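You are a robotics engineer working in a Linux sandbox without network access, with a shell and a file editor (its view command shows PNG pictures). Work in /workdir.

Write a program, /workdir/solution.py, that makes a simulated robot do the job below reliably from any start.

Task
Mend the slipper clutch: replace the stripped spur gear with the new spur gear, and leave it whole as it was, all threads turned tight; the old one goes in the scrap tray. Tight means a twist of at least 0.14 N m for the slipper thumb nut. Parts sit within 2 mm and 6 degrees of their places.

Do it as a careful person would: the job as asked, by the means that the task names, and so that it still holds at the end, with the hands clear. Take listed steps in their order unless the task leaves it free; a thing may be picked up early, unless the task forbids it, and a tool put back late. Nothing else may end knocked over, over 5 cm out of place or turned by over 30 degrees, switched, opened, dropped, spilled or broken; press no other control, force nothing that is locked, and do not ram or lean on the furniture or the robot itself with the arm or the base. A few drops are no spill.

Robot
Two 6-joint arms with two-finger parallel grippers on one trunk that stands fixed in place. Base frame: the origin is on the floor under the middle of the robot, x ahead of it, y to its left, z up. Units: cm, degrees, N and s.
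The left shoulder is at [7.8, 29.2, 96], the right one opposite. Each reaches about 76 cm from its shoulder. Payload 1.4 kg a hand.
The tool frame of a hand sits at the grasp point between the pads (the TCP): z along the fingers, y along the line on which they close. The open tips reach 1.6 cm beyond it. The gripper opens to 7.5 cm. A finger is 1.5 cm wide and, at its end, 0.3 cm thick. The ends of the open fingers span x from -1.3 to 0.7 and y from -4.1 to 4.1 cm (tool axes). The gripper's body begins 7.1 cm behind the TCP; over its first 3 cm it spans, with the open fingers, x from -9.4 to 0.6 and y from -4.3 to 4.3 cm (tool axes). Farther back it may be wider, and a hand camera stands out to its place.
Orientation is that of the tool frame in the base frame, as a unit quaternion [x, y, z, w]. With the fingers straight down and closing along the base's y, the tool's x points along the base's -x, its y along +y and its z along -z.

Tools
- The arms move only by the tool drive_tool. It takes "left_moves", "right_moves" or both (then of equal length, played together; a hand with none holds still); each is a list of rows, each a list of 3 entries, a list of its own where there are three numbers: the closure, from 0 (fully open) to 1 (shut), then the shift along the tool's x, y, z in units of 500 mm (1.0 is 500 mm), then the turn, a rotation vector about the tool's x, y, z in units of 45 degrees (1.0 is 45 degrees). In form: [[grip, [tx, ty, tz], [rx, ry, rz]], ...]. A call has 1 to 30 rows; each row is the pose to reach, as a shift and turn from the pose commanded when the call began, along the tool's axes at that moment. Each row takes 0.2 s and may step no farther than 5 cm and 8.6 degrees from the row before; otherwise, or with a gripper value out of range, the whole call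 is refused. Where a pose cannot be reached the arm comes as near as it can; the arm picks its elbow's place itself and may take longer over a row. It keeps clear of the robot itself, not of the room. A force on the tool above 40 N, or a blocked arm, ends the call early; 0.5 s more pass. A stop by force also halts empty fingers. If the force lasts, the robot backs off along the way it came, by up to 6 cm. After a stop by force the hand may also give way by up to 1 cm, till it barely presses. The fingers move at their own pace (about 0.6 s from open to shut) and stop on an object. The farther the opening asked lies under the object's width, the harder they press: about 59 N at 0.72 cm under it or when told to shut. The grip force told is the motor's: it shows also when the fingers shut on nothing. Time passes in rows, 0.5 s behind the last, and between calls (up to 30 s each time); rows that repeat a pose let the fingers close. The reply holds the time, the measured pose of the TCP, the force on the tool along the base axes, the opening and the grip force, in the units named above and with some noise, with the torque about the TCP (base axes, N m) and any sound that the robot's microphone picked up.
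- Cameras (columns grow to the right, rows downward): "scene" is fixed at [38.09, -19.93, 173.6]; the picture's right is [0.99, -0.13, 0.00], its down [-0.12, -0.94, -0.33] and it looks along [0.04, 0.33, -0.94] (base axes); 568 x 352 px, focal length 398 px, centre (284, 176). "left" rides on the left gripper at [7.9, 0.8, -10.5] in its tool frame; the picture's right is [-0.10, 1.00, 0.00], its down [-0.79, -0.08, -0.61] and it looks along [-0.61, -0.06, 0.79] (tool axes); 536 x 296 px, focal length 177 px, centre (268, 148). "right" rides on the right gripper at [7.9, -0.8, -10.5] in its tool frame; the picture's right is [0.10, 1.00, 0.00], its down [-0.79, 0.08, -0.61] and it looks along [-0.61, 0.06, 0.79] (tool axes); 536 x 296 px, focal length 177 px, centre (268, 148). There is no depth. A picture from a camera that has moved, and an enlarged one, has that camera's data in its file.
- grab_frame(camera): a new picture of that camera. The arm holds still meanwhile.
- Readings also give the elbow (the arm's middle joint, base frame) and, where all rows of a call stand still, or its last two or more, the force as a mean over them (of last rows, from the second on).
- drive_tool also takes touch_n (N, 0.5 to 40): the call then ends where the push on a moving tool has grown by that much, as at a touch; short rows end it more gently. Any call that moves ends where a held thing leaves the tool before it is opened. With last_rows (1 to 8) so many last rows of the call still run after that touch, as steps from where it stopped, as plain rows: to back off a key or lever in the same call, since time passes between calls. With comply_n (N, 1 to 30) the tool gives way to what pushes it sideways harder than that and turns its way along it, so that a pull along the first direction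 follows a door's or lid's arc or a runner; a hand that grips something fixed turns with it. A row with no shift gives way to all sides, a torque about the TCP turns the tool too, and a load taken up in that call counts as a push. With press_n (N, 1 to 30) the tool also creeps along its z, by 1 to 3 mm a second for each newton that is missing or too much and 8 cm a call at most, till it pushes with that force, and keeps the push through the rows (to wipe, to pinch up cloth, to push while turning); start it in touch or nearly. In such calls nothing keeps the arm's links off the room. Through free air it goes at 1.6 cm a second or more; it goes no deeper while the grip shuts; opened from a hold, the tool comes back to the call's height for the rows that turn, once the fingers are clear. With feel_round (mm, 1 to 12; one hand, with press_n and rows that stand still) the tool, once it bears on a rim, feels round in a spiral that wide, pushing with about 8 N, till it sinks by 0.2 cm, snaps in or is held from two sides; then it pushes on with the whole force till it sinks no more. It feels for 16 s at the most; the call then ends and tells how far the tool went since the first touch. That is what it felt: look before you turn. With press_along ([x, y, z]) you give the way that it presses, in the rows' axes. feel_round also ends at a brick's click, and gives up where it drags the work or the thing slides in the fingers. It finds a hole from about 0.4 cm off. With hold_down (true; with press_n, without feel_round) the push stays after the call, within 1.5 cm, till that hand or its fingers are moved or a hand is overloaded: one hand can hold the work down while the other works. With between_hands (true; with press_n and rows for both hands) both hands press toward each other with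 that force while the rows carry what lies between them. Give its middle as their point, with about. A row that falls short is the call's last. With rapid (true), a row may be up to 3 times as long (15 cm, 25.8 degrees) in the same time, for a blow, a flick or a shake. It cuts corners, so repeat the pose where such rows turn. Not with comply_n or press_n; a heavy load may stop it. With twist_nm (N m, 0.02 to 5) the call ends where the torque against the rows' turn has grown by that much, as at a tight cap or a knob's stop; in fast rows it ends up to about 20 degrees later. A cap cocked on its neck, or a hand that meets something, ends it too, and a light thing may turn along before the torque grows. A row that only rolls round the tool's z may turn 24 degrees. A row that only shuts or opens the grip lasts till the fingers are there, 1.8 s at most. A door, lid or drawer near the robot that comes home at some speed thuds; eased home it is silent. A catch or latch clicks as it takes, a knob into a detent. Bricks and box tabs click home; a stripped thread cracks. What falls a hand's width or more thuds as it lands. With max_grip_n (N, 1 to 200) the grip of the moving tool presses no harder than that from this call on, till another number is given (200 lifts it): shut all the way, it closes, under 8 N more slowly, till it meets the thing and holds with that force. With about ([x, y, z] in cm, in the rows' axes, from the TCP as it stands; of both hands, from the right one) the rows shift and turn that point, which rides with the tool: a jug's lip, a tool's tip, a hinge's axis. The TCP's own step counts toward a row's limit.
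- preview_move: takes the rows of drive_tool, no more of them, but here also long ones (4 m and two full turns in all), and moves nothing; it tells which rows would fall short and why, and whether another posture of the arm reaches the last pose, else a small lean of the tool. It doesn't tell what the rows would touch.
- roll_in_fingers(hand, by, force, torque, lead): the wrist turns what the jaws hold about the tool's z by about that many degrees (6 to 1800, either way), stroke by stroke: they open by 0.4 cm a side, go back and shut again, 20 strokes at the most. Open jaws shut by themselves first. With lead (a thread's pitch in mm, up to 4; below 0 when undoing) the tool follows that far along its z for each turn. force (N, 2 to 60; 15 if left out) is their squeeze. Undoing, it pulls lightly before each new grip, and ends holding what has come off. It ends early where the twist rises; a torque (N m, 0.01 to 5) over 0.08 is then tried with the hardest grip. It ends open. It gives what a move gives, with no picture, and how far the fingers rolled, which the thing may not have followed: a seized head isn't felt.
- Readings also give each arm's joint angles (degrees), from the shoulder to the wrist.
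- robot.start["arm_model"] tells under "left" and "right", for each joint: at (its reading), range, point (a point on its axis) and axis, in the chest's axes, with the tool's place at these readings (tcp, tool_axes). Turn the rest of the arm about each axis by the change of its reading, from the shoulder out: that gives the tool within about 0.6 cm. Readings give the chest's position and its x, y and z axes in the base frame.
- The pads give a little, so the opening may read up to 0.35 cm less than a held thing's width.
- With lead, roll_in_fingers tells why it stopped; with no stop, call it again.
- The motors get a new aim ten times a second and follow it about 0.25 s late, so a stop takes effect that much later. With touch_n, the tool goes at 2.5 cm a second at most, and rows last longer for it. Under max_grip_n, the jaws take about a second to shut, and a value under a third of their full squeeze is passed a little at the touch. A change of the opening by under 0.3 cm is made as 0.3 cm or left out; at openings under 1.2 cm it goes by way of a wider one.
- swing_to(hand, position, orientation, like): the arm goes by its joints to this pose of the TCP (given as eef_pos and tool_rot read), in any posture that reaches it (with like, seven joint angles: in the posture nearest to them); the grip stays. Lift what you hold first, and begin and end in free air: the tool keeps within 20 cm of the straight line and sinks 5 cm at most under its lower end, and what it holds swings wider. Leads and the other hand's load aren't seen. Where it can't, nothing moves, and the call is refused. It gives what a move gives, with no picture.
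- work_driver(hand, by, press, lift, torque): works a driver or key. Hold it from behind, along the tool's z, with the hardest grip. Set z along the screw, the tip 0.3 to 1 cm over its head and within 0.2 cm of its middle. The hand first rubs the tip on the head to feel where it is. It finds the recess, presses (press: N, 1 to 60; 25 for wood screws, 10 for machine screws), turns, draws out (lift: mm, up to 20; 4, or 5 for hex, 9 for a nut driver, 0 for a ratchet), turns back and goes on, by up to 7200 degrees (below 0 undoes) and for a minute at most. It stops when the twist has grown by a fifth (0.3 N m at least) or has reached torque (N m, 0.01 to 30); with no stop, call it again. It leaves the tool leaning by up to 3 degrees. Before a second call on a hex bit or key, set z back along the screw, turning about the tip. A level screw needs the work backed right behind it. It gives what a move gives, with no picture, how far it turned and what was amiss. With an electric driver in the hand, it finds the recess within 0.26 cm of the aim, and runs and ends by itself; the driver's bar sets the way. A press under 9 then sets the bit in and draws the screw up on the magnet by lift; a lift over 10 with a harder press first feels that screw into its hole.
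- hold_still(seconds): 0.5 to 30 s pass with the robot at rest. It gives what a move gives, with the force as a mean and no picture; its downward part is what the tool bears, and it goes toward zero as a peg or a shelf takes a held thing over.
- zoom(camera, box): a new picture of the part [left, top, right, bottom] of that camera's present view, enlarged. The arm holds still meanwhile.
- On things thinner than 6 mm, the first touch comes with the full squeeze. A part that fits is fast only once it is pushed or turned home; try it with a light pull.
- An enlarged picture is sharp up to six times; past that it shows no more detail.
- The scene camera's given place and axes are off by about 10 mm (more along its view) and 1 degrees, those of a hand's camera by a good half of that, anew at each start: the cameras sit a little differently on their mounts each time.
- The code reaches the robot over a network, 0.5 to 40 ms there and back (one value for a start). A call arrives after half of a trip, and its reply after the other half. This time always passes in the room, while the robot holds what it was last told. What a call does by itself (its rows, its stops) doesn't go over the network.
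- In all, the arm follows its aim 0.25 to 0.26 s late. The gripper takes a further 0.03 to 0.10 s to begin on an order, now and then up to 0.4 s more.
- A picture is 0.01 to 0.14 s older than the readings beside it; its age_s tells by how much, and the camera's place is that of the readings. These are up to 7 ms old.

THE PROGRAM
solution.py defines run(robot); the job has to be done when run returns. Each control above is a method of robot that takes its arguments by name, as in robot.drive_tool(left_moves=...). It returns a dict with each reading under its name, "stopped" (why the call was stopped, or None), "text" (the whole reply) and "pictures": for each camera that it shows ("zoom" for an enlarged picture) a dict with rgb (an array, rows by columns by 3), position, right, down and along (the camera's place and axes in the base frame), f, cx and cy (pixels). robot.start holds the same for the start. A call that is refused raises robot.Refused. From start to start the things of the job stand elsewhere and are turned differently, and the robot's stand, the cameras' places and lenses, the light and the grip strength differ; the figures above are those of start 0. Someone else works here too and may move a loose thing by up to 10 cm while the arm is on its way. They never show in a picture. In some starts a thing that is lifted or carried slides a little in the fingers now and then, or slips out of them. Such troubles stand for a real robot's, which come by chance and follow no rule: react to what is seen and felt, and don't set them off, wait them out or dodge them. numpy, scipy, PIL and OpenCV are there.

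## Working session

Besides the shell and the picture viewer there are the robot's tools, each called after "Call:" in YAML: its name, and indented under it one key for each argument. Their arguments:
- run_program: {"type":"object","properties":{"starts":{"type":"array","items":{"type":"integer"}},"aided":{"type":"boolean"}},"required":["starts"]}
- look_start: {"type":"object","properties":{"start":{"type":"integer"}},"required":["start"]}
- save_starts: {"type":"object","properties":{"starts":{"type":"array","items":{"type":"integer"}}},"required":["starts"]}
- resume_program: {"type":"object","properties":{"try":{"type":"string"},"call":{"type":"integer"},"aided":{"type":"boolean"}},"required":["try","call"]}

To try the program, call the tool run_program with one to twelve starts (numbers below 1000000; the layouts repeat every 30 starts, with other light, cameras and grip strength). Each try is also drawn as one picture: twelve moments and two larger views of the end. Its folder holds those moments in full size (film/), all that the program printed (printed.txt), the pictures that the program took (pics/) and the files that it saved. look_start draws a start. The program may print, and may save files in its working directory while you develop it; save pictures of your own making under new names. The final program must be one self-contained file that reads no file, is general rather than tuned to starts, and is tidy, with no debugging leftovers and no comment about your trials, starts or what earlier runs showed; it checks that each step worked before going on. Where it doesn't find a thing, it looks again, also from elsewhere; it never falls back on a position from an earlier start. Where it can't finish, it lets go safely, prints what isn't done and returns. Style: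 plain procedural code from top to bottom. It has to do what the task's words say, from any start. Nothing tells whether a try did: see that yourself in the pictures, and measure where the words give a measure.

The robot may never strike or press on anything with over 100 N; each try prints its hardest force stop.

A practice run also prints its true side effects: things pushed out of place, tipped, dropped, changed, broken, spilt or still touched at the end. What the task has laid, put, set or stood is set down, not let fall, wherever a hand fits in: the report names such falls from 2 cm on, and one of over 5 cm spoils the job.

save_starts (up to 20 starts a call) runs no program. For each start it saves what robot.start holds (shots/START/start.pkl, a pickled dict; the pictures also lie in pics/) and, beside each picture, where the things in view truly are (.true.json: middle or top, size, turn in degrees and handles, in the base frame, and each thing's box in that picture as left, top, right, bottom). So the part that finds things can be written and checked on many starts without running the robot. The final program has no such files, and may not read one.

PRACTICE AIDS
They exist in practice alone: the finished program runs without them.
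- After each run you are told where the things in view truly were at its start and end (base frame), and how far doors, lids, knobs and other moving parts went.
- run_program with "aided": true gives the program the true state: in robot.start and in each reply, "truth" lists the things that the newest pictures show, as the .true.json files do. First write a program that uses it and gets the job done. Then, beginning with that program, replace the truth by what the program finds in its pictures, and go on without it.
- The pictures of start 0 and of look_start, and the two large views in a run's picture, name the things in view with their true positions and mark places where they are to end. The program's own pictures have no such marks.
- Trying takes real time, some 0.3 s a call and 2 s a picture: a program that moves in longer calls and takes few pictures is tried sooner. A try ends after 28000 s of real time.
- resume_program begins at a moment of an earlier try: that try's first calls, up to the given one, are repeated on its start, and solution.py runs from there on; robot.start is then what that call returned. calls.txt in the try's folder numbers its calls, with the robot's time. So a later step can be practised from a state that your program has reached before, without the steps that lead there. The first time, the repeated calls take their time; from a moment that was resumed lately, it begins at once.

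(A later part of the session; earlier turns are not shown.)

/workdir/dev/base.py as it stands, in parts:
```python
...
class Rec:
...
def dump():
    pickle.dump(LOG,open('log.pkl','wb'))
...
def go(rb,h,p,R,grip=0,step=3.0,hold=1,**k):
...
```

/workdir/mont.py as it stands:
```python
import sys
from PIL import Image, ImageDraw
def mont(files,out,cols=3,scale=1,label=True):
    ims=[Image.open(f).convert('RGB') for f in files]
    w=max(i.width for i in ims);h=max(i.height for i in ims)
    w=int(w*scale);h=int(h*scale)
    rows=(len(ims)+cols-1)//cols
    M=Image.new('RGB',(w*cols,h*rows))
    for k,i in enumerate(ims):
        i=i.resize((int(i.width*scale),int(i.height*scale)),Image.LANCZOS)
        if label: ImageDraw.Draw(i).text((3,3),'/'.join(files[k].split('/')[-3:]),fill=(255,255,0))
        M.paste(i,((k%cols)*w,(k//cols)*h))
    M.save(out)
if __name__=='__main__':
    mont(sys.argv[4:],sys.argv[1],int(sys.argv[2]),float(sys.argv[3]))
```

View /workdir/pics/m.png

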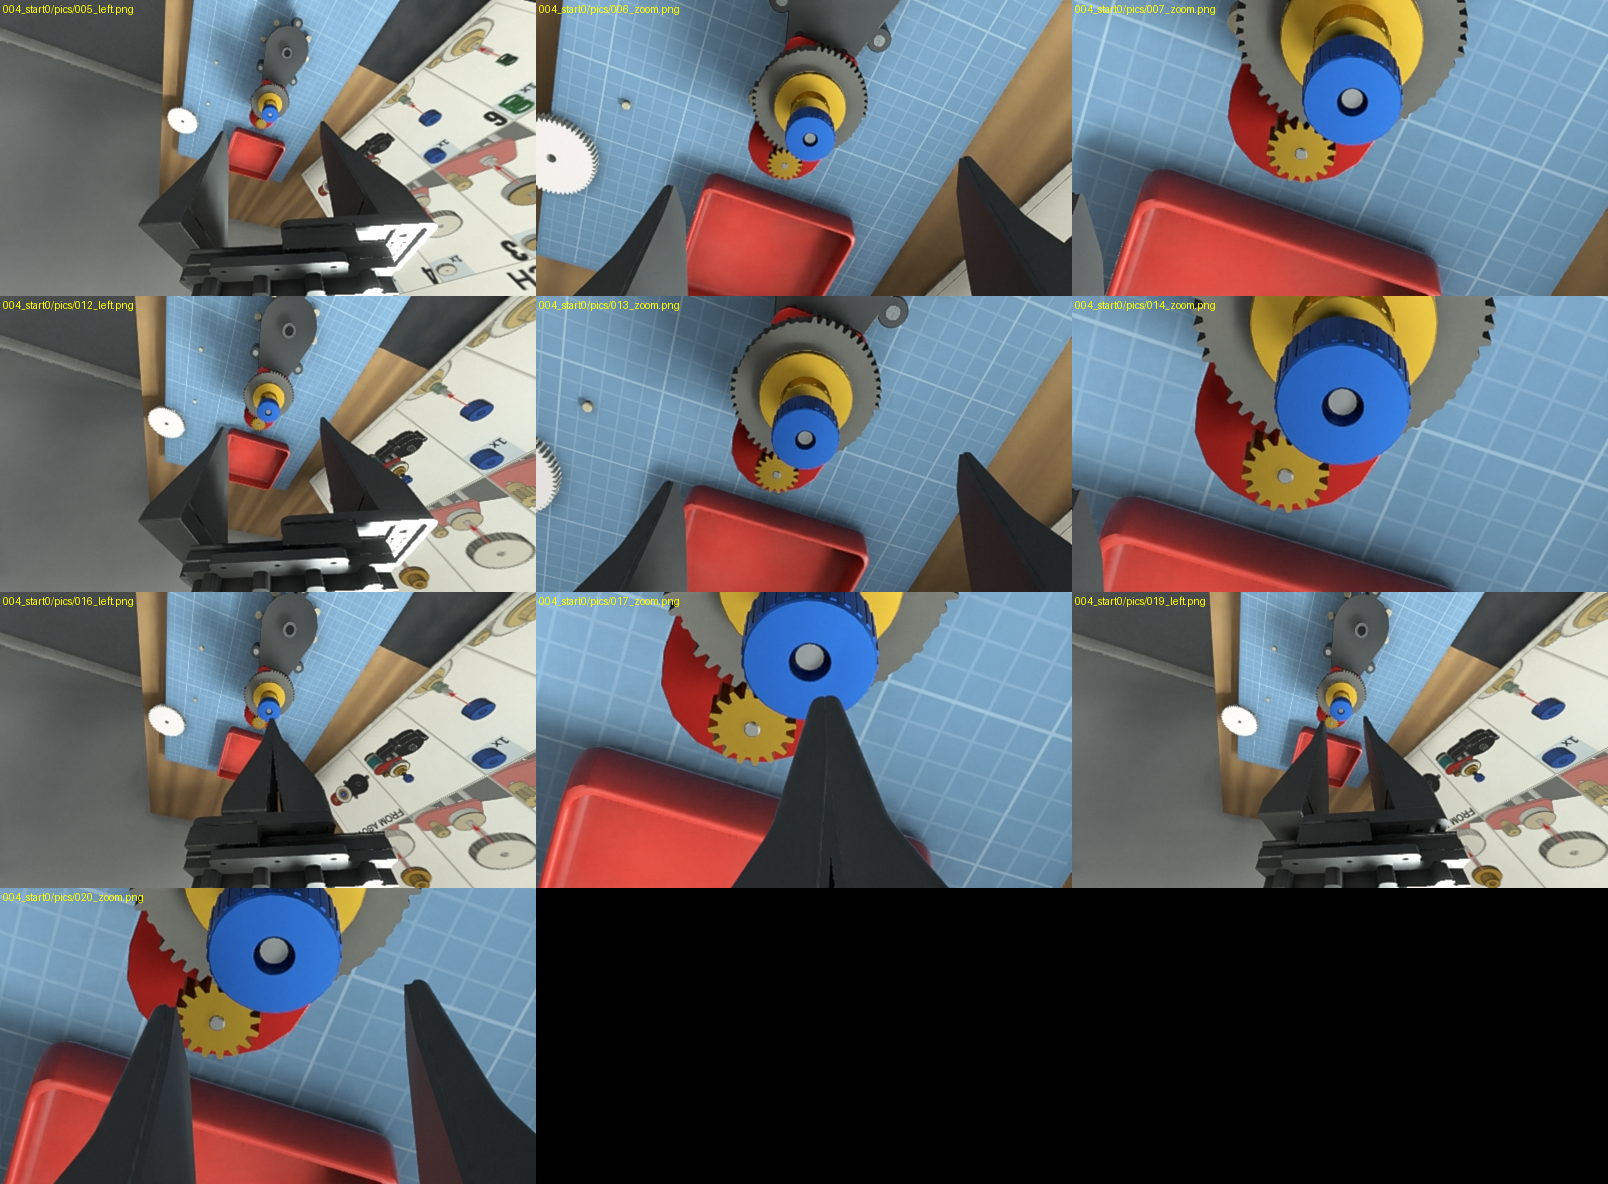

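```bash
cd /workdir; cat > dev/kin.py <<'EOF'
import numpy as np, pickle
from scipy.spatial.transform import Rotation as Rot
from scipy.optimize import least_squares
J=[0,1,3,4,5,6]
def fk(m,q,chest=np.array([0,0,96.])):
    R=np.eye(3);t=np.zeros(3)
    for j in J:
        a=np.array(m['axis'][j]);p=np.array(m['point'][j])
        Rj=Rot.from_rotvec(a*np.radians(q[j]-m['at'][j])).as_matrix()
        t=t+R@(p-Rj@p);R=R@Rj
    return chest+t+R@np.array(m['tcp']), R@np.array(m['tool_axes']).T
def ik(m,p,R,q0):
    lo=np.array(m['range'])[J,0];hi=np.array(m['range'])[J,1]
    def f(x):
        q=np.zeros(7);q[J]=x
        pp,RR=fk(m,q)
        return np.r_[pp-p,20*Rot.from_matrix(RR@R.T).as_rotvec()]
    s=least_squares(f,np.clip(np.array(q0)[J],lo+1,hi-1),bounds=(lo,hi))
    q=np.zeros(7);q[J]=s.x
    return q,np.linalg.norm(s.fun)
def down(yaw,tilt=0):
    return Rot.from_euler('z',yaw,degrees=True).as_matrix()@Rot.from_euler('y',-tilt,degrees=True).as_matrix()@np.diag([-1.,1,-1])
if __name__=='__main__':
    d=pickle.load(open('shots/0/start.pkl','rb'));m=d['arm_model']['left']
    for yaw,tilt in [(0,0),(60,0),(90,0),(0,10),(0,20),(0,30)]:
        print('yaw',yaw,'tilt',tilt)
        for z in [77.5,80,84,88,90,92,94,96,100]:
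            s=''
            for r in range(28,70,2):
                q,e=ik(m,np.array([6+r,30,z]),down(yaw,tilt),m['at'])
                s+=(f'{q[3]:3.0f}/{q[4]:2.0f} ' if e<0.05 else '   .   ')
            print(z,s)
    print(list(range(28,70,2)))
EOF
python3 dev/kin.py
```

```text
yaw 0 tilt 0
77.5 120/32 115/34 109/36 103/39  96/42  89/45  82/49  74/53  64/57  52/63  35/71    .      .      .      .      .      .      .      .      .      .   
80 119/37 113/39 107/41 101/44  95/46  88/49  80/53  72/57  62/61  50/67  31/76    .      .      .      .      .      .      .      .      .      .   
84 115/46 110/47 104/49  98/51  91/54  84/57  77/60  68/64  57/68  44/75    .      .      .      .      .      .      .      .      .      .      .   
88 110/54 105/56  99/57  93/59  86/62  79/64  71/68  62/72  50/77  32/85    .      .      .      .      .      .      .      .      .      .      .   
90 107/59 102/60  96/62  90/63  83/66  76/68  67/72  57/76  44/82    .      .      .      .      .      .      .      .      .      .      .      .   
92 104/63  99/64  93/66  87/68  80/70  72/73  63/76  52/81  37/88    .      .      .      .      .      .      .      .      .      .      .      .   
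94 100/68  95/69  89/70  83/72  76/74  68/77  58/81  46/86    .      .      .      .      .      .      .      .      .      .      .      .      .   
96  96/72  91/73  85/75  78/77  71/79  63/82  52/86    .      .      .      .      .      .      .      .      .      .      .      .      .      .   
100  87/81  82/82  75/84  68/86    .      .      .      .      .      .      .      .      .      .      .      .      .      .      .      .      .   
yaw 60 tilt 0
77.5 126/29 120/32 115/34 109/36 103/39  96/42  90/45  82/49  74/53  64/57  53/63  36/71    .      .      .      .      .      .      .      .      .   
80 124/35 119/37 113/39 107/41 101/44  95/46  88/49  80/53  72/57  62/61  50/67  32/76    .      .      .      .      .      .      .      .      .   
84 120/44 115/46 110/47 104/49  98/51  91/54  84/57  77/60  68/64  58/68  44/75    .      .      .      .      .      .      .      .      .      .   
88 115/53 110/54 105/56  99/57  93/59  86/62  79/64  71/68  62/72  50/77  33/85    .      .      .      .      .      .      .      .      .      .   
90 112/58 107/59 102/60  96/62  90/63  83/66  76/68  68/72  58/76  45/82    .      .      .      .      .      .      .      .      .      .      .   
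92 109/62 104/63  99/64  93/66  87/68  80/70  72/73  63/76  53/81  38/87    .      .      .      .      .      .      .      .      .      .      .   
94 105/67 100/68  95/69  89/70  83/72  76/74  68/77  58/81  47/86    .      .      .      .      .      .      .      .      .      .      .      .   
96 101/71  96/72  91/73  85/75  78/76  71/79  63/82  52/86    .      .      .      .      .      .      .      .      .      .      .      .      .   
100  92/80  87/81  82/82  75/84  68/86    .      .      .      .      .      .      .      .      .      .      .      .      .      .      .      .   
yaw 90 tilt 0
77.5 131/27 126/29 121/31 115/34 109/36 103/39  97/42  90/45  83/48  74/52  65/57  54/62  38/70    .      .      .      .      .      .      .      .   
80 129/33 124/35 119/37 114/39 108/41 102/43  95/46  89/49  81/52  73/56  63/61  51/66  34/75    .      .      .      .      .      .      .      .   
84 126/43 121/44 115/45 110/47 104/49  98/51  92/54  85/56  77/60  69/63  59/68  45/74  17/88    .      .      .      .      .      .      .      .   
88 120/52 116/53 111/54 105/56 100/57  93/59  87/61  80/64  72/67  63/71  51/76  34/84    .      .      .      .      .      .      .      .      .   
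90 117/57 113/58 108/59 102/60  97/61  90/63  84/66  76/68  68/71  58/76  46/81    .      .      .      .      .      .      .      .      .      .   
92 114/62 109/62 104/63  99/64  93/66  87/68  80/70  73/72  64/76  54/80  39/87    .      .      .      .      .      .      .      .      .      .   
94 110/66 106/67 101/68  95/69  90/70  83/72  76/74  68/77  59/81  48/85    .      .      .      .      .      .      .      .      .      .      .   
96 106/71 102/71  97/72  91/73  85/75  79/76  72/79  63/82  53/86    .      .      .      .      .      .      .      .      .      .      .      .   
100  97/80  93/80  88/81  82/82  76/84  69/86    .      .      .      .      .      .      .      .      .      .      .      .      .      .      .   
yaw 0 tilt 10
77.5 131/18 126/20 121/22 115/24 109/27 103/29  97/32  90/35  83/39  74/43  65/47  54/53  38/61    .      .      .      .      .      .      .      .   
80 129/24 124/26 119/27 114/29 108/32 102/34  95/37  88/40  81/43  73/47  63/51  51/57  33/66    .      .      .      .      .      .      .      .   
84 126/34 121/35 115/36 110/38 104/40  98/42  92/44  85/47  77/50  68/54  58/59  45/65  14/80    .      .      .      .      .      .      .      .   
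88 120/43 115/44 110/45 105/46  99/48  93/50  87/52  79/55  71/58  62/62  50/67  33/75    .      .      .      .      .      .      .      .      .   
90 117/48 112/49 107/49 102/51  96/52  90/54  83/56  76/59  68/62  58/66  45/72  19/84    .      .      .      .      .      .      .      .      .   
92 114/53 109/53 104/54  99/55  93/56  87/58  80/61  72/63  63/67  53/71  38/78    .      .      .      .      .      .      .      .      .      .   
94 110/57 105/58 100/58  95/59  89/61  83/63  76/65  68/68  58/71  47/76  26/86    .      .      .      .      .      .      .      .      .      .   
96 106/62 101/62  96/63  91/64  85/65  78/67  71/70  63/73  52/77  38/83    .      .      .      .      .      .      .      .      .      .      .   
100  97/71  92/71  87/72  81/73  75/75  68/77  59/80  49/84    .      .      .      .      .      .      .      .      .      .      .      .      .   
yaw 0 tilt 20
77.5 142/ 4 137/ 5 132/ 7 127/ 9 122/11 116/13 110/16 104/19  98/21  91/24  84/28  76/32  66/36  55/42  40/49    .      .      .      .      .      .   
80 140/11 135/12 130/13 125/15 120/17 115/18 109/21 103/23  96/26  90/29  82/32  74/36  65/40  53/46  37/54    .      .      .      .      .      .   
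84 136/22 131/22 127/23 122/24 116/25 111/27 105/29  99/31  93/33  86/36  78/39  70/43  60/47  47/53  25/64    .      .      .      .      .      .   
88 130/32 126/32 121/32 117/33 111/34 106/35 100/37  94/39  88/41  81/44  73/47  64/51  53/56  37/63    .      .      .      .      .      .      .   
90 127/37 123/37 118/37 114/38 109/39 103/40  98/41  91/43  85/45  78/48  69/51  60/55  48/60  28/70    .      .      .      .      .      .      .   
92 123/42 119/42 115/42 110/42 105/43 100/44  94/46  88/47  81/49  74/52  65/55  55/60  42/66    .      .      .      .      .      .      .      .   
94 120/47 116/46 111/46 107/47 102/47  96/49  91/50  84/52  77/54  70/57  61/60  49/65  32/72    .      .      .      .      .      .      .      .   
96 116/51 112/51 107/51 103/51  98/52  92/53  86/54  80/56  73/58  65/61  55/65  42/71    .      .      .      .      .      .      .      .      .   
100 106/61 103/60  98/60  94/60  88/61  83/62  77/64  70/66  62/68  52/72  38/78    .      .      .      .      .      .      .      .      .      .   
yaw 0 tilt 30
77.5 152/-12 147/-11 143/-9 138/-8 133/-6 128/-4 122/-1 117/ 1 111/ 4 105/ 6  99/ 9  92/13  85/16  77/20  68/24  57/30  43/37    .      .      .      .   
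80 150/-4 146/-3 141/-2 136/-1 131/ 0 126/ 2 121/ 4 116/ 6 110/ 8 104/11  98/14  91/17  83/20  75/24  66/28  55/33  40/41    .      .      .      .   
84 146/ 9 142/ 9 137/ 9 133/ 9 128/10 123/11 118/13 112/14 107/16 101/19  94/21  88/24  80/27  72/31  62/35  50/41  32/50    .      .      .      .   
88 140/21 136/20 132/19 128/19 123/20 118/21 113/22 108/23 102/25  96/27  90/29  83/31  75/35  66/38  56/43  42/49    .      .      .      .      .   
90 137/26 133/25 129/25 125/24 120/25 115/25 110/26 105/27 100/29  93/31  87/33  80/36  72/39  63/42  51/47  35/55    .      .      .      .      .   
92 133/31 130/30 126/29 121/29 117/29 112/30 107/31 102/32  96/33  90/35  84/37  76/40  68/43  58/47  46/52  24/63    .      .      .      .      .   
94 129/36 126/35 122/34 118/34 114/34 109/34 104/35  99/36  93/37  87/39  80/41  72/44  64/47  53/52  39/58    .      .      .      .      .      .   
96 125/41 122/40 118/39 114/39 110/39 105/39 100/40  95/41  89/42  83/44  76/46  68/49  59/52  47/57  28/66    .      .      .      .      .      .   
100 116/50 113/49 109/48 105/48 101/48  96/48  91/49  86/50  80/51  73/53  65/55  56/59  45/63  23/73    .      .      .      .      .      .      .   
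[28, 30, 32, 34, 36, 38, 40, 42, 44, 46, 48, 50, 52, 54, 56, 58, 60, 62, 64, 66, 68]
```

```bash
cd /workdir; sed -n '/^J=/,/^def down/p' dev/kin.py | head -n -1 > dev/kin_part.py; cat > dev/e2.py <<'EOF'
from scipy.optimize import least_squares
def run(robot):
    rb=Rec(robot)
    T={t['name']:t for t in robot.start['truth'] if 'centre' in t}
    c=np.array(T['stripped spur gear']['centre'])
    m=robot.start['arm_model']['left']
    go(rb,'right',[25,-30,101],down(0))
    az=np.degrees(np.arctan2(c[1]-30,c[0]-6))
    rng=np.random.default_rng(1)
    go(rb,'left',[c[0]-6,c[1]+3,98],down(az,20))
    poses=[(0,0,93,y,20) for y in (0,30,60,30,0,-30,-60,-30,0)]+[(0,0,93,0,t) for t in (30,10,20)]
    poses+=[(-3,2,92,y,0) for y in (0,40,80,40,0,-40,0)]
    poses+=[(dx,dy,z,0,20) for dx,dy,z in [(0,0,92),(.3,0,92),(.6,0,92),(.3,0,92),(0,0,92),(0,.3,92),(0,.6,92),(0,.3,92),(0,0,92),(0,0,92.5),(0,0,92),(0,0,91.5),(-8,8,93),(-12,8,85),(-12,8,80),(-10,12,80),(-10,12,93),(0,-10,92),(0,-10,84),(0,-10,94)]]
    for dx,dy,z,y,t in poses:
        p=np.array([c[0]+dx,c[1]+dy,z]);R=down(az+y,t)
        q,e=ik(m,p,R,m['at'])
        if e>0.05: print('skip',dx,dy,z,y,t);continue
        go(rb,'left',p,R,hold=2)
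        rb.zoom(camera='left',box=[268-134,148-138,268+134,148+10])
    rb.grab_frame(camera='left')
    dump()
EOF
cat dev/base.py dev/kin_part.py dev/e2.py > solution.py
```

```text
(no output)
```

Call:
run_program:
  starts: [0,29,3]
  aided: true

```text
start 0: the program ran to its end; ended at 71 s after 81 calls; force stops 0; side effects: none; picture: runs/005_start0/film.png
truly, at the start (base frame, cm): new spur gear middle [44.3, -4.8, 77.0], turned -91.0 degrees; outer slipper plate middle [45.0, 13.2, 84.5], turned -45.0 degrees; slipper thumb nut middle [45.0, 13.2, 86.9], turned -45.0 degrees; stripped spur gear middle [45.0, 13.2, 83.5], turned -45.0 degrees; scrap tray top [57.1, 4.0, 77.0], turned -45.0 degrees; transmission middle [43.3, 14.9, 81.9], turned -45.0 degrees; repair board middle [44.3, 12.5, 76.2], turned -45.0 degrees; scrap tray middle [57.1, 4.0, 77.8], turned -45.0 degrees; slipper leaflet middle [65.8, 34.5, 88.3], turned -56.0 degrees
truly, at the end (base frame, cm): new spur gear middle [44.3, -4.8, 77.0], turned -91.0 degrees; outer slipper plate middle [45.0, 13.2, 84.5], turned -45.0 degrees; slipper spring middle [45.0, 13.2, 85.7], turned -45.0 degrees; slipper thumb nut middle [45.0, 13.2, 86.9], turned -45.0 degrees; stripped spur gear middle [45.0, 13.2, 83.5], turned -45.0 degrees; scrap tray top [57.1, 4.0, 77.0], turned -45.0 degrees; transmission middle [43.3, 14.9, 81.9], turned -45.0 degrees; repair board middle [44.3, 12.5, 76.2], turned -45.0 degrees; scrap tray middle [57.1, 4.0, 77.8], turned -45.0 degrees; slipper leaflet middle [65.8, 34.5, 88.3], turned -56.0 degrees
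go [42.  15.2 92. ] err [-0.19 -0.18  0.66] [-0.66 -1.5  -0.24] F [-4.7, 1.2, -1.0] None 28.0
go [42.  15.2 92. ] err [ 0.3  -0.04  0.05] [-0.1  -0.13 -0.71] F [1.4, -1.3, 0.6] None 30.2
go [42.  15.2 92. ] err [-0.38 -0.08 -0.71] [ 0.57  1.61 -0.08] F [5.0, -1.4, 0.8] None 32.4
go [42.  15.2 92. ] err [0.21 0.44 0.68] [-0.58 -1.59  1.49] F [-4.1, 1.7, -2.0] None 34.6
go [42.  15.2 92. ] err [0.01 0.01 0.04] [ 0.    0.   -0.12] F [-3.8, 2.6, -0.4] None 36.8
go [42.  15.2 92. ] err [-0.07 -0.03 -0.8 ] [ 0.71  1.58 -0.04] F [4.0, -2.7, 1.2] None 39.0
go [42.  15.2 92. ] err [-0.21 -0.3   0.1 ] [-0.2  -0.43 -1.29] F [0.9, -1.6, -0.6] None 41.3
go [45.  13.2 92. ] err [ 0.26  0.13 -0.09] [0.22 0.2  0.36] F [4.8, -2.0, 0.0] None 42.9
go [45.3 13.2 92. ] err [-0.05  0.07 -0.09] [0.22 0.2  0.36] F [1.8, -0.7, 0.0] None 44.1
go [45.6 13.2 92. ] err [-0.25  0.07 -0.05] [-0.02  0.14  0.33] F [1.2, -0.6, -0.4] None 45.3
go [45.3 13.2 92. ] err [ 0.04  0.03 -0.01] [-0.    0.13  0.22] F [-1.9, 0.5, -0.5] None 46.5
go [45.  13.2 92. ] err [ 0.35 -0.06  0.16] [-0.19 -0.42 -0.02] F [4.1, -1.7, 0.1] None 47.7
go [45.  13.5 92. ] err [-0.04 -0.07  0.04] [-0.04 -0.23 -0.01] F [4.2, -1.9, 0.1] None 48.9
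go [45.  13.8 92. ] err [ 0.03 -0.14  0.04] [ 0.11 -0.26 -0.21] F [3.4, -1.6, -0.2] None 50.1
go [45.  13.5 92. ] err [-0.04  0.12  0.01] [-0.17  0.03 -0.28] F [2.8, -0.3, -0.7] None 51.3
go [45.  13.2 92. ] err [-0.13  0.21  0.01] [-0.3   0.17 -0.08] F [-0.6, -0.2, -2.0] None 52.5
go [45.  13.2 92.5] err [0.11 0.05 0.17] [-0.4 -0.4 -0.2] F [-0.6, 1.1, -0.9] None 53.7
go [45.  13.2 92. ] err [ 0.12 -0.15  0.63] [-0.37 -0.62  0.07] F [2.0, 0.1, 1.5] None 54.9
go [45.  13.2 91.5] err [-0.09 -0.03  0.37] [-0.17 -0.2   0.08] F [0.3, -0.2, 1.9] None 56.1
go [37.  21.2 93. ] err [ 0.04 -0.08 -0.76] [1.19 0.97 0.51] F [3.8, -1.4, 1.1] None 57.9
go [33.  21.2 85. ] err [-0.02  0.32 -0.02] [ 0.47  0.27 -0.28] F [3.9, -0.5, -0.6] None 59.5
go [33.  21.2 80. ] err [ 0.31 -0.03  0.56] [-0.31 -1.11 -0.13] F [0.5, 0.9, 2.3] None 61.0
go [35.  25.2 80. ] err [-0.69 -0.35 -0.37] [-0.29  0.42  0.15] F [-2.8, 0.2, 0.2] None 62.4
go [35.  25.2 93. ] err [ 0.08 -0.06 -0.78] [-0.04  0.85 -0.04] F [0.2, -0.7, -2.4] None 64.4
go [45.   3.2 92. ] err [ 0.43 -0.02  1.3 ] [-0.98 -1.11 -0.38] F [-5.3, 3.8, -1.3] None 67.2
go [45.   3.2 84. ] err [0.02 0.04 0.63] [-0.36 -0.04  0.04] F [0.0, -0.2, 1.2] None 69.0
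go [45.   3.2 94. ] err [-0.34  0.16 -2.04] [ 1.38  1.96 -0.09] F [-0.6, 0.1, -2.9] None 70.8

start 29: the program ran to its end; ended at 71 s after 81 calls; force stops 0; side effects: none; picture: runs/005_start29/film.png
truly, at the start (base frame, cm): new spur gear middle [51.2, -3.0, 77.0], turned -44.0 degrees; outer slipper plate middle [48.6, 16.8, 84.5], turned -45.0 degrees; slipper thumb nut middle [48.6, 16.8, 86.9], turned -45.0 degrees; stripped spur gear middle [48.6, 16.8, 83.5], turned -45.0 degrees; scrap tray top [60.6, 7.6, 77.0], turned -45.0 degrees; transmission middle [46.9, 18.5, 81.9], turned -45.0 degrees; repair board middle [47.9, 16.1, 76.2], turned -45.0 degrees; scrap tray middle [60.6, 7.6, 77.8], turned -45.0 degrees; slipper leaflet middle [70.5, 38.5, 88.3], turned -58.0 degrees
truly, at the end (base frame, cm): new spur gear middle [51.2, -3.0, 77.0], turned -44.0 degrees; outer slipper plate middle [48.6, 16.8, 84.5], turned -45.0 degrees; slipper spring middle [48.6, 16.8, 85.7], turned -45.0 degrees; slipper thumb nut middle [48.6, 16.8, 86.9], turned -45.0 degrees; stripped spur gear middle [48.6, 16.8, 83.5], turned -45.0 degrees; scrap tray top [60.6, 7.6, 77.0], turned -45.0 degrees; transmission middle [46.9, 18.5, 81.9], turned -45.0 degrees; repair board middle [47.9, 16.1, 76.2], turned -45.0 degrees; scrap tray middle [60.6, 7.6, 77.8], turned -45.0 degrees; slipper leaflet middle [70.5, 38.5, 88.3], turned -58.0 degrees
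go [45.6 18.8 92. ] err [-0.05 -0.12  0.78] [-0.61 -1.76 -0.39] F [-7.1, 1.1, -3.2] None 28.0
go [45.6 18.8 92. ] err [ 0.1  -0.2  -0.25] [ 0.11  0.61 -0.77] F [2.7, -0.2, 0.6] None 30.2
go [45.6 18.8 92. ] err [-0.33 -0.02 -0.62] [0.21 1.2  0.24] F [4.8, -0.8, 0.6] None 32.4
go [45.6 18.8 92. ] err [0.19 0.4  0.82] [-0.45 -1.84  1.34] F [-4.4, 1.9, -0.5] None 34.6
go [45.6 18.8 92. ] err [ 0.12 -0.04  0.01] [-0.11  0.02 -0.03] F [-4.1, 0.9, -0.9] None 36.9
go [45.6 18.8 92. ] err [-0.18 -0.05 -1.03] [ 0.58  1.77 -0.17] F [3.5, -1.6, 0.4] None 39.1
go [45.6 18.8 92. ] err [-0.02 -0.21  0.42] [-0.35 -0.76 -0.97] F [-1.1, 0.3, -0.1] None 41.3
go [48.6 16.8 92. ] err [ 0.09  0.42 -0.11] [0.29 0.75 0.31] F [4.3, -1.8, 0.4] None 42.9
go [48.9 16.8 92. ] err [-0.09 -0.05 -0.05] [-0.24  0.01  0.01] F [4.1, -0.6, 0.5] None 44.1
go [49.2 16.8 92. ] err [-0.29 -0.05  0.05] [-0.16 -0.12  0.15] F [-2.3, 1.5, -1.0] None 45.3
go [48.9 16.8 92. ] err [ 0.08 -0.08  0.11] [-0.16 -0.25  0.02] F [-2.2, 0.6, -1.0] None 46.5
go [48.6 16.8 92. ] err [ 0.37 -0.09  0.1 ] [-0.07 -0.27  0.15] F [2.2, -0.1, 0.6] None 47.7
go [48.6 17.1 92. ] err [-0.21 -0.02 -0.59] [ 0.37  0.73 -0.14] F [3.3, -1.6, 0.6] None 48.9
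go [48.6 17.4 92. ] err [-0.08 -0.18 -0.08] [0.12 0.07 0.07] F [2.0, -1.8, -0.9] None 50.1
go [48.6 17.1 92. ] err [-0.04  0.12 -0.03] [0.12 0.07 0.07] F [0.1, -0.3, -2.2] None 51.4
go [48.6 16.8 92. ] err [0.1  0.19 0.21] [-0.01 -0.28 -0.18] F [-1.1, 1.0, -1.4] None 52.6
go [48.6 16.8 92.5] err [0.14 0.07 0.02] [-0.04 -0.5  -0.18] F [-0.9, 0.5, -1.3] None 53.8
go [48.6 16.8 92. ] err [ 0.05 -0.02  0.47] [-0.2  -0.36  0.13] F [2.2, -0.5, -0.2] None 55.0
go [48.6 16.8 91.5] err [-0.06 -0.02  0.32] [-0.16 -0.12  0.15] F [1.5, -1.1, 0.6] None 56.2
go [40.6 24.8 93. ] err [ 0.02 -0.07 -0.15] [0.86 0.43 0.19] F [3.6, -0.8, 1.9] None 58.0
go [36.6 24.8 85. ] err [-0.04  0.18 -0.2 ] [-0.18  0.09 -0.23] F [2.6, -0.7, 0.6] None 59.6
go [36.6 24.8 80. ] err [0.34 0.01 0.57] [-0.32 -0.82 -0.23] F [-0.1, 0.0, 1.8] None 61.0
go [38.6 28.8 80. ] err [-0.46 -0.25 -0.24] [ 0.11 -0.03  0.66] F [-2.5, -0.4, 0.7] None 62.4
go [38.6 28.8 93. ] err [ 0.21  0.2  -0.48] [ 0.03  0.9  -0.09] F [-0.4, -0.9, -1.4] None 64.4
go [48.6  6.8 92. ] err [-0.11 -0.22  0.86] [-1.06 -0.84 -0.71] F [-3.3, 3.4, -1.2] None 67.2
go [48.6  6.8 84. ] err [-0.02 -0.08  0.29] [ 0.27  0.04 -0.14] F [-2.4, 1.5, 1.5] None 68.8
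go [48.6  6.8 94. ] err [-0.13  0.18 -1.74] [ 0.76  1.02 -0.09] F [0.8, -0.3, -1.5] None 70.6

start 3: the program ran to its end; ended at 68 s after 81 calls; force stops 0; side effects: none; picture: runs/005_start3/film.png
truly, at the start (base frame, cm): new spur gear middle [31.5, 10.0, 77.0], turned -51.0 degrees; outer slipper plate middle [41.5, 16.8, 84.5], turned -45.0 degrees; slipper thumb nut middle [41.5, 16.8, 86.9], turned -45.0 degrees; stripped spur gear middle [41.5, 16.8, 83.5], turned -45.0 degrees; scrap tray top [53.5, 7.6, 77.0], turned -45.0 degrees; transmission middle [39.8, 18.5, 81.9], turned -45.0 degrees; repair board middle [40.8, 16.1, 76.2], turned -45.0 degrees; slipper leaflet middle [62.9, 37.4, 88.3], turned -52.0 degrees; scrap tray middle [53.5, 7.6, 77.8], turned -45.0 degrees
truly, at the end (base frame, cm): new spur gear middle [31.5, 10.0, 77.0], turned -51.0 degrees; outer slipper plate middle [41.5, 16.8, 84.5], turned -45.0 degrees; slipper spring middle [41.5, 16.8, 85.7], turned -45.0 degrees; slipper thumb nut middle [41.5, 16.8, 86.9], turned -45.0 degrees; stripped spur gear middle [41.5, 16.8, 83.5], turned -45.0 degrees; scrap tray top [53.5, 7.6, 77.0], turned -45.0 degrees; transmission middle [39.8, 18.5, 81.9], turned -45.0 degrees; repair board middle [40.8, 16.1, 76.2], turned -45.0 degrees; scrap tray middle [53.5, 7.6, 77.8], turned -45.0 degrees; slipper leaflet middle [62.9, 37.4, 88.3], turned -52.0 degrees
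.5 18.8 92. ] err [-0.34 -0.1   0.29] [-0.45 -1.2   0.23] F [-3.8, 1.2, -0.5] None 26.9
go [38.5 18.8 92. ] err [ 0.36 -0.21  0.19] [-0.05 -0.36 -0.96] F [1.0, -1.1, 1.0] None 29.1
go [38.5 18.8 92. ] err [-0.22  0.06 -0.61] [0.37 1.66 0.14] F [4.5, -1.6, 1.4] None 31.2
go [38.5 18.8 92. ] err [0.04 0.26 0.45] [-0.12 -1.3   1.13] F [-2.5, 0.6, -0.1] None 33.3
go [38.5 18.8 92. ] err [-0.08  0.    0.04] [ 0.11 -0.02  0.12] F [-6.8, 2.8, -2.0] None 35.5
go [38.5 18.8 92. ] err [ 0.07  0.11 -0.57] [ 0.65  1.35 -0.02] F [3.6, -1.4, -0.3] None 37.6
go [38.5 18.8 92. ] err [-0.27 -0.01 -0.08] [ 0.    0.   -1.39] F [0.6, -0.9, -0.4] None 39.8
go [41.5 16.8 92. ] err [0.41 0.21 0.2 ] [ 0.05 -0.23  0.65] F [4.5, -1.2, 1.1] None 41.3
go [41.8 16.8 92. ] err [ 0.01 -0.11  0.16] [-0.03 -0.36  0.28] F [1.6, -0.8, 0.3] None 42.5
go [42.1 16.8 92. ] err [-0.23 -0.03  0.13] [-0.14 -0.22  0.37] F [-2.6, 0.0, -0.6] None 43.6
go [41.8 16.8 92. ] err [ 0.09 -0.01  0.13] [ 0.05 -0.39 -0.18] F [-0.2, -0.2, -0.1] None 44.7
go [41.5 16.8 92. ] err [ 0.36 -0.06  0.15] [-0.17 -0.35 -0.22] F [1.3, -0.2, 0.8] None 45.9
go [41.5 17.1 92. ] err [-0.3  -0.02 -0.58] [ 0.5   0.97 -0.01] F [-1.7, 0.4, -1.8] None 47.0
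go [41.5 17.4 92. ] err [-0.12 -0.02 -0.25] [0.25 0.42 0.19] F [2.3, -1.2, -0.9] None 48.1
go [41.5 17.1 92. ] err [-0.14  0.16 -0.07] [-0.22  0.27  0.  ] F [1.3, -0.2, -1.3] None 49.3
go [41.5 16.8 92. ] err [-0.16  0.22 -0.07] [-0.22  0.14 -0.12] F [-2.8, 1.3, -0.2] None 50.4
go [41.5 16.8 92.5] err [ 0.25 -0.22  0.22] [-0.61 -0.73 -0.15] F [-0.4, 0.8, -0.9] None 51.6
go [41.5 16.8 92. ] err [ 0.23 -0.2   0.68] [-0.48 -0.64 -0.14] F [0.6, 0.2, -0.6] None 52.7
go [41.5 16.8 91.5] err [-0.08 -0.02  0.38] [ 0.14 -0.27  0.08] F [-0.4, 0.3, 0.6] None 53.9
go [33.5 24.8 93. ] err [ 0.09 -0.07 -0.44] [1.08 0.38 0.1 ] F [3.0, -1.5, 1.5] None 55.6
go [29.5 24.8 85. ] err [ 0.04  0.25 -0.07] [0.23 0.31 0.19] F [2.6, 0.5, 0.5] None 57.1
go [29.5 24.8 80. ] err [ 0.2  -0.01  0.56] [-0.59 -1.08  0.1 ] F [1.0, 0.6, 2.3] None 58.5
go [31.5 28.8 80. ] err [-0.5  -0.14 -0.43] [ 0.29  0.41 -0.03] F [-2.5, -0.6, 0.2] None 59.8
go [31.5 28.8 93. ] err [ 0.16 -0.01 -0.52] [-0.03  1.18 -0.11] F [0.1, -1.6, -2.1] None 61.8
go [41.5  6.8 92. ] err [-0.05  0.25  1.07] [-1.54 -1.06 -0.56] F [-3.5, 2.5, -1.7] None 64.5
go [41.5  6.8 84. ] err [ 0.26 -0.21  0.46] [ 0.04 -0.    0.29] F [0.7, 0.2, 2.3] None 66.2
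go [41.5  6.8 94. ] err [-0.26  0.09 -1.83] [ 1.33  1.64 -0.01] F [0.0, 0.5, -2.2] None 68.0
```

```bash
ls /workdir/runs
```

```text
003_start8
004_start0
005_start0
005_start29
005_start3
```

```bash
cd /workdir; python3 mont.py pics/m.png 3 1 $(for s in 0 29 3; do ls runs/005_start$s/pics/*zoom.png | sed -n '1p;3p;33p'; done)
```

```text
(no output)
```

View /workdir/pics/m.png

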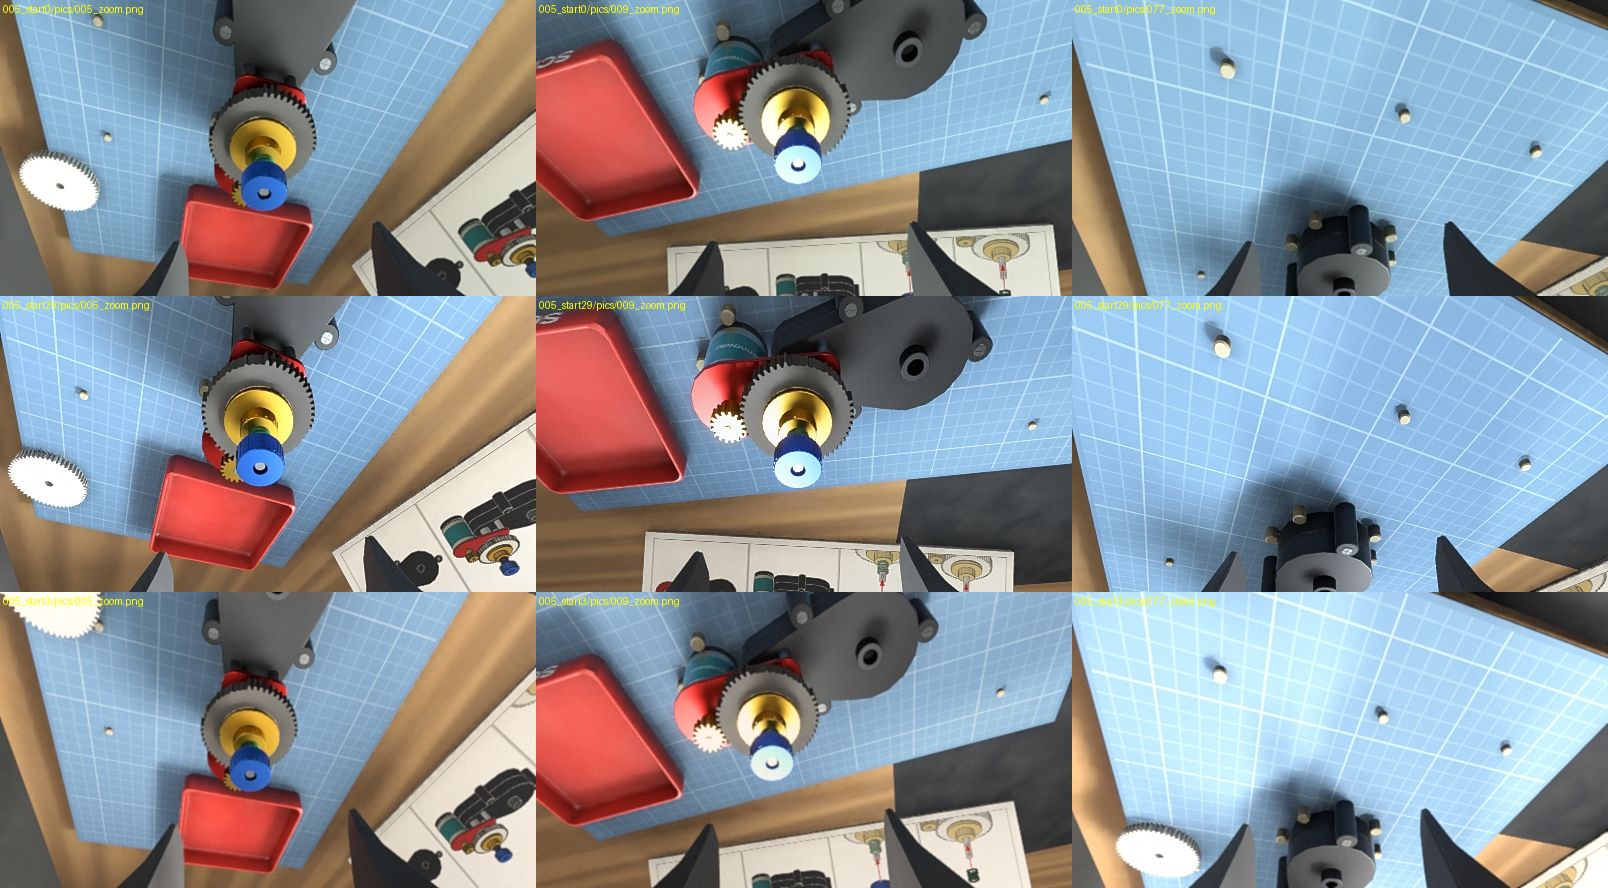

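```bash
cd /workdir; cat > dev/grid.py <<'EOF'
import numpy as np, cv2, pickle
from scipy import ndimage as ndi
from scipy.spatial.transform import Rotation as Rot
MAT_Z=76.6
def rotv(w): return Rot.from_rotvec(w).as_matrix()
def rotz(a): return rotv([0,0,np.radians(a)])
def cam_of(pic):
    R=np.array([pic['right'],pic['down'],pic['along']],float).T
    u,_,vt=np.linalg.svd(R)
    return np.array(pic['position'],float),u@vt
def mat_mask(rgb):
    f=cv2.GaussianBlur(rgb.astype(np.float32),(0,0),1.2)+1
    r,g,b=f[...,0],f[...,1],f[...,2]
    m=(b>1.08*r)&(g>1.04*r)&(r>0.36*b)&(g>0.6*b)&(b>0.93*g)&(b>35)
    return m
def ridge_points(pic,sigma=1.2):
    rgb=pic['rgb']
    L=np.log(rgb[...,0].astype(np.float32)*0.6+rgb[...,1]*0.4+8)
    g=lambda o: ndi.gaussian_filter(L,sigma,order=o)
    gx,gy,xx,xy,yy=g((0,1)),g((1,0)),g((0,2)),g((1,1)),g((2,0))
    root=np.sqrt((xx-yy)**2/4+xy**2)
    l1=(xx+yy)/2-root; l2=(xx+yy)/2+root
    a=0.5*np.arctan2(2*xy,xx-yy)+np.pi/2
    nx,ny=np.cos(a),np.sin(a)
    t=-(gx*nx+gy*ny)/np.minimum(l1,-1e-6)
    ok=(l1<-0.003)&(np.abs(l2)<0.45*-l1)&(np.abs(t*nx)<0.55)&(np.abs(t*ny)<0.55)
    ok&=cv2.erode(mat_mask(rgb).astype(np.uint8),np.ones((7,7),np.uint8),borderValue=0)>0
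    v,u=np.nonzero(ok)
    # smooth the direction along the line
    w=np.maximum(-l1,0)**2
    c2=ndi.gaussian_filter(w*np.cos(2*a),1.5);s2=ndi.gaussian_filter(w*np.sin(2*a),1.5)
    b=0.5*np.arctan2(s2,c2)[ok]
    U=u+0.5+(t*nx)[ok];V=v+0.5+(t*ny)[ok]
    d=np.c_[(U-pic['cx'])/pic['f'],(V-pic['cy'])/pic['f'],np.ones(len(U))]
    tan=np.c_[-np.sin(b),np.cos(b),np.zeros(len(b))]
    return d,tan,-l1[ok]
def line_angles(d,tan,R):
    n=np.cross(d,tan)@R.T
    return np.arctan2(n[:,0],-n[:,1])
def wrap(a,p): return (a+p/2)%p-p/2
def fit_attitude(d,tan,R):
    for s in (8,5,3,2,2):
        s=np.radians(s)
        for _ in range(2):
            a=line_angles(d,tan,R); e=wrap(a,np.pi/2)
            Jm=np.array([wrap(line_angles(d,tan,rotv(1e-4*k)@R)-a,np.pi)/1e-4 for k in np.eye(3)]).T
            w=1/(1+(e/s)**2)**2/(1+np.sum(Jm**2,1)*0.3)
            R=rotv(-np.linalg.solve(Jm.T@(Jm*w[:,None])+1e-3*np.eye(3),Jm.T@(w*e)))@R
    return R
def grid_pose(pic,p,R,dh=2.0):
    """p,R: prior camera pose in the grid frame (z=0 on the mat)."""
    d,tan,st=ridge_points(pic)
    keep=(d@R.T)[:,2]/np.linalg.norm(d,axis=1)<-0.35
    d,tan,st=d[keep],tan[keep],st[keep]
    if len(d)<200: return None
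    R=fit_attitude(d,tan,R)
    a=line_angles(d,tan,R); good=np.abs(wrap(a,np.pi/2))<np.radians(7)
    d,a,st=d[good],a[good],st[good]
    ax=(np.abs(wrap(a,np.pi))<np.pi/4).astype(int)  # index of the coordinate that is constant along the line
    idx=np.arange(len(d))
    D=d@R.T; q=(D[:,:2]/-D[:,2:])
    c=q[idx,ax]
    mid=np.median(q,0); near=np.exp(-np.sum((q-mid)**2,1)*p[2]**2/(2*7.0**2))
    hs=p[2]+np.arange(-dh,dh,0.03)
    S=[np.exp(2j*np.pi*hs[:,None]*c[ax==k])@near[ax==k] for k in (0,1)]
    i=np.argmax(np.abs(S[0])+np.abs(S[1]))
    P=np.array([-np.angle(S[0][i])/2/np.pi,-np.angle(S[1][i])/2/np.pi,hs[i]])
    for s,span in ((0.15,7),(0.12,10),(0.08,15),(0.05,30),(0.03,50),(0.03,50),(0.02,50),(0.02,50)):
        D=d@R.T; q=D[:,:2]/-D[:,2:]; c=q[idx,ax]
        e=wrap(P[ax]+P[2]*c,1.0)
        Jm=np.zeros((len(d),6)); Jm[idx,ax]=1; Jm[:,2]=c
        for k in range(3):
            dD=np.cross(np.eye(3)[k],D)
            Jm[:,3+k]=P[2]*(dD[idx,ax]+c*dD[:,2])/-D[:,2]
        w=np.exp(-np.sum((q-mid)**2,1)*P[2]**2/(2*span**2))/(1+(e/s)**2)**2/(1+np.sum(q**2,1))
        H=Jm.T@(Jm*w[:,None])+1e-6*np.eye(6)
        x=-np.linalg.solve(H,Jm.T@(w*e))
        P=P+x[:3];R=rotv(x[3:])@R
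    inl=np.abs(e)<0.08
    line=np.round(P[ax]+P[2]*c).astype(int)
    major=[[np.mean(st[inl&(ax==k)&(line%5==j)]) if np.any(inl&(ax==k)&(line%5==j)) else 0 for j in range(5)] for k in (0,1)]
    return P,R,dict(n=inl.sum(),frac=inl.mean(),rms=np.sqrt(np.mean(e[inl]**2)),major=np.array(major),sd=np.sqrt(np.diag(np.linalg.inv(H)))*0.03)
EOF
cat > dev/t_grid.py <<'EOF'
import sys; sys.path.insert(0,'dev')
from grid import *
import time
np.set_printoptions(precision=2,suppress=True,linewidth=200)
out={}
for run in sys.argv[1:]:
    L=pickle.load(open(f'runs/{run}/log.pkl','rb'))
    T={t['name']:t for t in L[0][2]['truth'] if 'centre' in t}
    c=np.array(T['stripped spur gear']['centre']);c[2]=MAT_Z
    B=rotz(-45); last=None;res=[]
    for n,k,r in L:
        if n=='drive_tool': last=r
        if n=='zoom':
            pic=r['pictures']['zoom']; p,R=cam_of(pic)
            p=B.T@(p-c);R=B.T@R
            t0=time.time();g=grid_pose(pic,p,R)
            if g is None: print('none');continue
            P,Rg,info=g
            P[:2]-=np.argmax(info['major'],1); P[:2]+=5*np.round((p[:2]-P[:2])/5)
            res.append((last,p,R,P,Rg,info))
            if len(res)%3==0: print(p,P-p,Rot.from_matrix(Rg@R.T).as_rotvec(degrees=True),info['n'],'%.2f %.3f'%(info['frac'],info['rms']),np.sort(info['major'],1)[:,-1]/np.sort(info['major'],1)[:,-2],'%.2fs'%(time.time()-t0))
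    out[run]=(L[0][2]['arm_model'],c,res)
pickle.dump(out,open('dev/g.pkl','wb'))
EOF
python3 dev/t_grid.py 005_start0 005_start29 005_start3
```

```text
[ -2.34 -10.77  23.67] [0.29 1.7  0.09] [-1.39  1.21  0.21] 4060 0.96 0.014 [2.37 2.23] 0.07s
[-10.98   2.21  23.81] [ 0.02  0.78 -0.02] [-0.9   1.32 -0.09] 5262 0.95 0.014 [2.3  2.45] 0.07s
[-10.63  -3.54  23.44] [ 0.18  1.15 -0.01] [-1.19  1.35  0.05] 5663 0.96 0.016 [2.3  2.46] 0.07s
[-10.15  -3.25  23.2 ] [ 0.22  1.11 -0.  ] [-1.07  1.41  0.03] 6047 0.97 0.015 [2.34 2.49] 0.08s
[-2.67 -8.87 25.28] [ 0.4   1.73 -0.01] [-1.46  1.02  0.11] 9315 0.97 0.013 [2.36 2.37] 0.10s
[-10.55   2.52  25.28] [ 0.03  0.95 -0.13] [-0.86  1.32  0.5 ] 8534 0.97 0.013 [2.4  2.44] 0.08s
[-10.37  -3.23  22.53] [0.22 1.07 0.02] [-1.09  1.42 -0.07] 5941 0.97 0.015 [2.32 2.46] 0.07s
[-10.33  -3.26  22.63] [ 0.18  1.11 -0.01] [-1.1   1.43  0.07] 5789 0.97 0.016 [2.31 2.41] 0.07s
[-10.91  -3.06  22.55] [0.24 0.97 0.01] [-1.06  1.4  -0.19] 5888 0.97 0.015 [2.24 2.47] 0.07s
[-10.42  -3.47  23.05] [0.14 1.17 0.05] [-1.15  1.32  0.04] 5582 0.97 0.016 [2.34 2.41] 0.07s
[-24.88  -5.98  15.62] [0.2  1.03 0.05] [-1.13  1.16  0.08] 9876 0.96 0.012 [2.4 2.4] 0.09s
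[-25.92  -1.88  22.93] [0.34 0.82 0.  ] [-1.4   0.87 -0.05] 8236 0.95 0.016 [2.38 2.43] 0.09s
[ -3.57 -10.54  22.96] [ 0.24  1.33 -0.04] [-0.89  1.85  0.07] 4032 0.95 0.017 [2.28 2.41] 0.06s
[ -1.32 -11.05  23.7 ] [ 0.04  1.4  -0.81] [ 0.25 -0.71  0.8 ] 3648 0.93 0.014 [2.26 2.23] 0.06s
[-11.03   1.09  23.75] [ 0.45  0.74 -0.61] [0.59 0.7  0.75] 5164 0.93 0.014 [2.15 2.36] 0.07s
[-10.35  -4.54  23.51] [ 0.35  1.14 -0.76] [0.11 0.29 0.91] 5919 0.95 0.014 [2.37 2.38] 0.07s
[-10.    -4.37  23.13] [ 0.35  1.06 -0.79] [0.22 0.35 0.94] 6397 0.95 0.013 [2.36 2.4 ] 0.08s
[-1.91 -8.56 25.35] [-0.04  0.95 -0.99] [ 0.45 -0.49  0.58] 9417 0.94 0.012 [2.33 2.39] 0.11s
[-10.94   1.77  25.06] [ 0.19  0.83 -0.81] [1.03 0.63 0.94] 8248 0.95 0.012 [2.34 2.46] 0.09s
[-10.02  -4.32  22.51] [ 0.35  1.12 -0.76] [0.14 0.34 0.9 ] 6116 0.95 0.013 [2.31 2.39] 0.08s
[-9.91 -4.29 22.62] [ 0.36  1.15 -0.75] [0.11 0.27 0.94] 6070 0.94 0.013 [2.36 2.4 ] 0.08s
[-10.51  -4.23  22.58] [ 0.45  0.97 -0.77] [0.14 0.33 0.68] 6191 0.94 0.013 [2.31 2.35] 0.08s
[-10.13  -4.45  22.96] [ 0.33  1.12 -0.75] [0.16 0.29 0.95] 5928 0.94 0.014 [2.37 2.38] 0.08s
[-24.51  -7.09  15.38] [ 0.36  1.09 -0.66] [0.17 0.3  0.84] 10684 0.93 0.012 [2.33 2.41] 0.11s
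[-25.62  -2.61  23.27] [ 0.38  1.   -0.69] [0.02 0.29 0.77] 8552 0.91 0.015 [2.29 2.34] 0.10s
[ -3.19 -11.46  23.05] [ 0.42  1.06 -0.89] [0.33 0.39 0.81] 3871 0.94 0.016 [2.19 2.29] 0.06s
[ -1.83 -10.78  23.66] [-0.96  0.89  1.33] [-1.2   4.61 -2.93] 4439 0.96 0.015 [2.38 2.27] 0.07s
[-11.02   1.7   23.65] [-0.65  2.49  1.21] [-0.91  2.6  -3.17] 4771 0.95 0.017 [2.24 2.45] 0.07s
[-10.29  -3.74  23.52] [-1.14  2.15  1.32] [-0.76  3.17 -3.06] 5432 0.96 0.017 [2.21 2.47] 0.07s
[-9.93 -3.65 23.53] [-1.09  2.12  1.34] [-0.79  3.2  -3.06] 5584 0.96 0.016 [2.26 2.48] 0.07s
[-2.22 -8.44 25.34] [-0.24  0.92  1.59] [-1.77  3.24 -3.17] 8837 0.96 0.015 [2.35 2.36] 0.09s
[-10.68   2.4   25.47] [ 0.25 -2.15  1.51] [-2.24  2.62 -2.73] 8059 0.97 0.015 [2.37 2.39] 0.09s
[-10.01  -3.75  22.66] [-1.17  2.17  1.34] [-0.58  3.29 -2.98] 5699 0.96 0.016 [2.24 2.45] 0.07s
[-10.05  -3.59  22.61] [-1.13  2.12  1.36] [-0.54  3.26 -3.1 ] 5570 0.95 0.015 [2.21 2.48] 0.07s
[-10.73  -3.56  22.52] [-1.06  2.03  1.32] [-0.66  3.24 -3.25] 5618 0.95 0.015 [2.34 2.38] 0.08s
[-10.11  -3.78  23.06] [-1.16  2.16  1.33] [-0.65  3.17 -3.04] 5454 0.95 0.016 [2.2  2.46] 0.07s
[-24.52  -6.51  15.54] [-1.03  2.    1.42] [-1.14  2.69 -2.96] 8796 0.95 0.012 [2.17 2.21] 0.10s
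[-25.66  -2.16  23.23] [-0.77  1.71  1.4 ] [-1.67  2.07 -3.2 ] 7403 0.95 0.016 [2.33 2.45] 0.09s
[ -3.2  -11.02  23.09] [-1.11  2.5   1.29] [ 0.02  3.91 -3.1 ] 4468 0.95 0.016 [2.24 2.39] 0.06s
```

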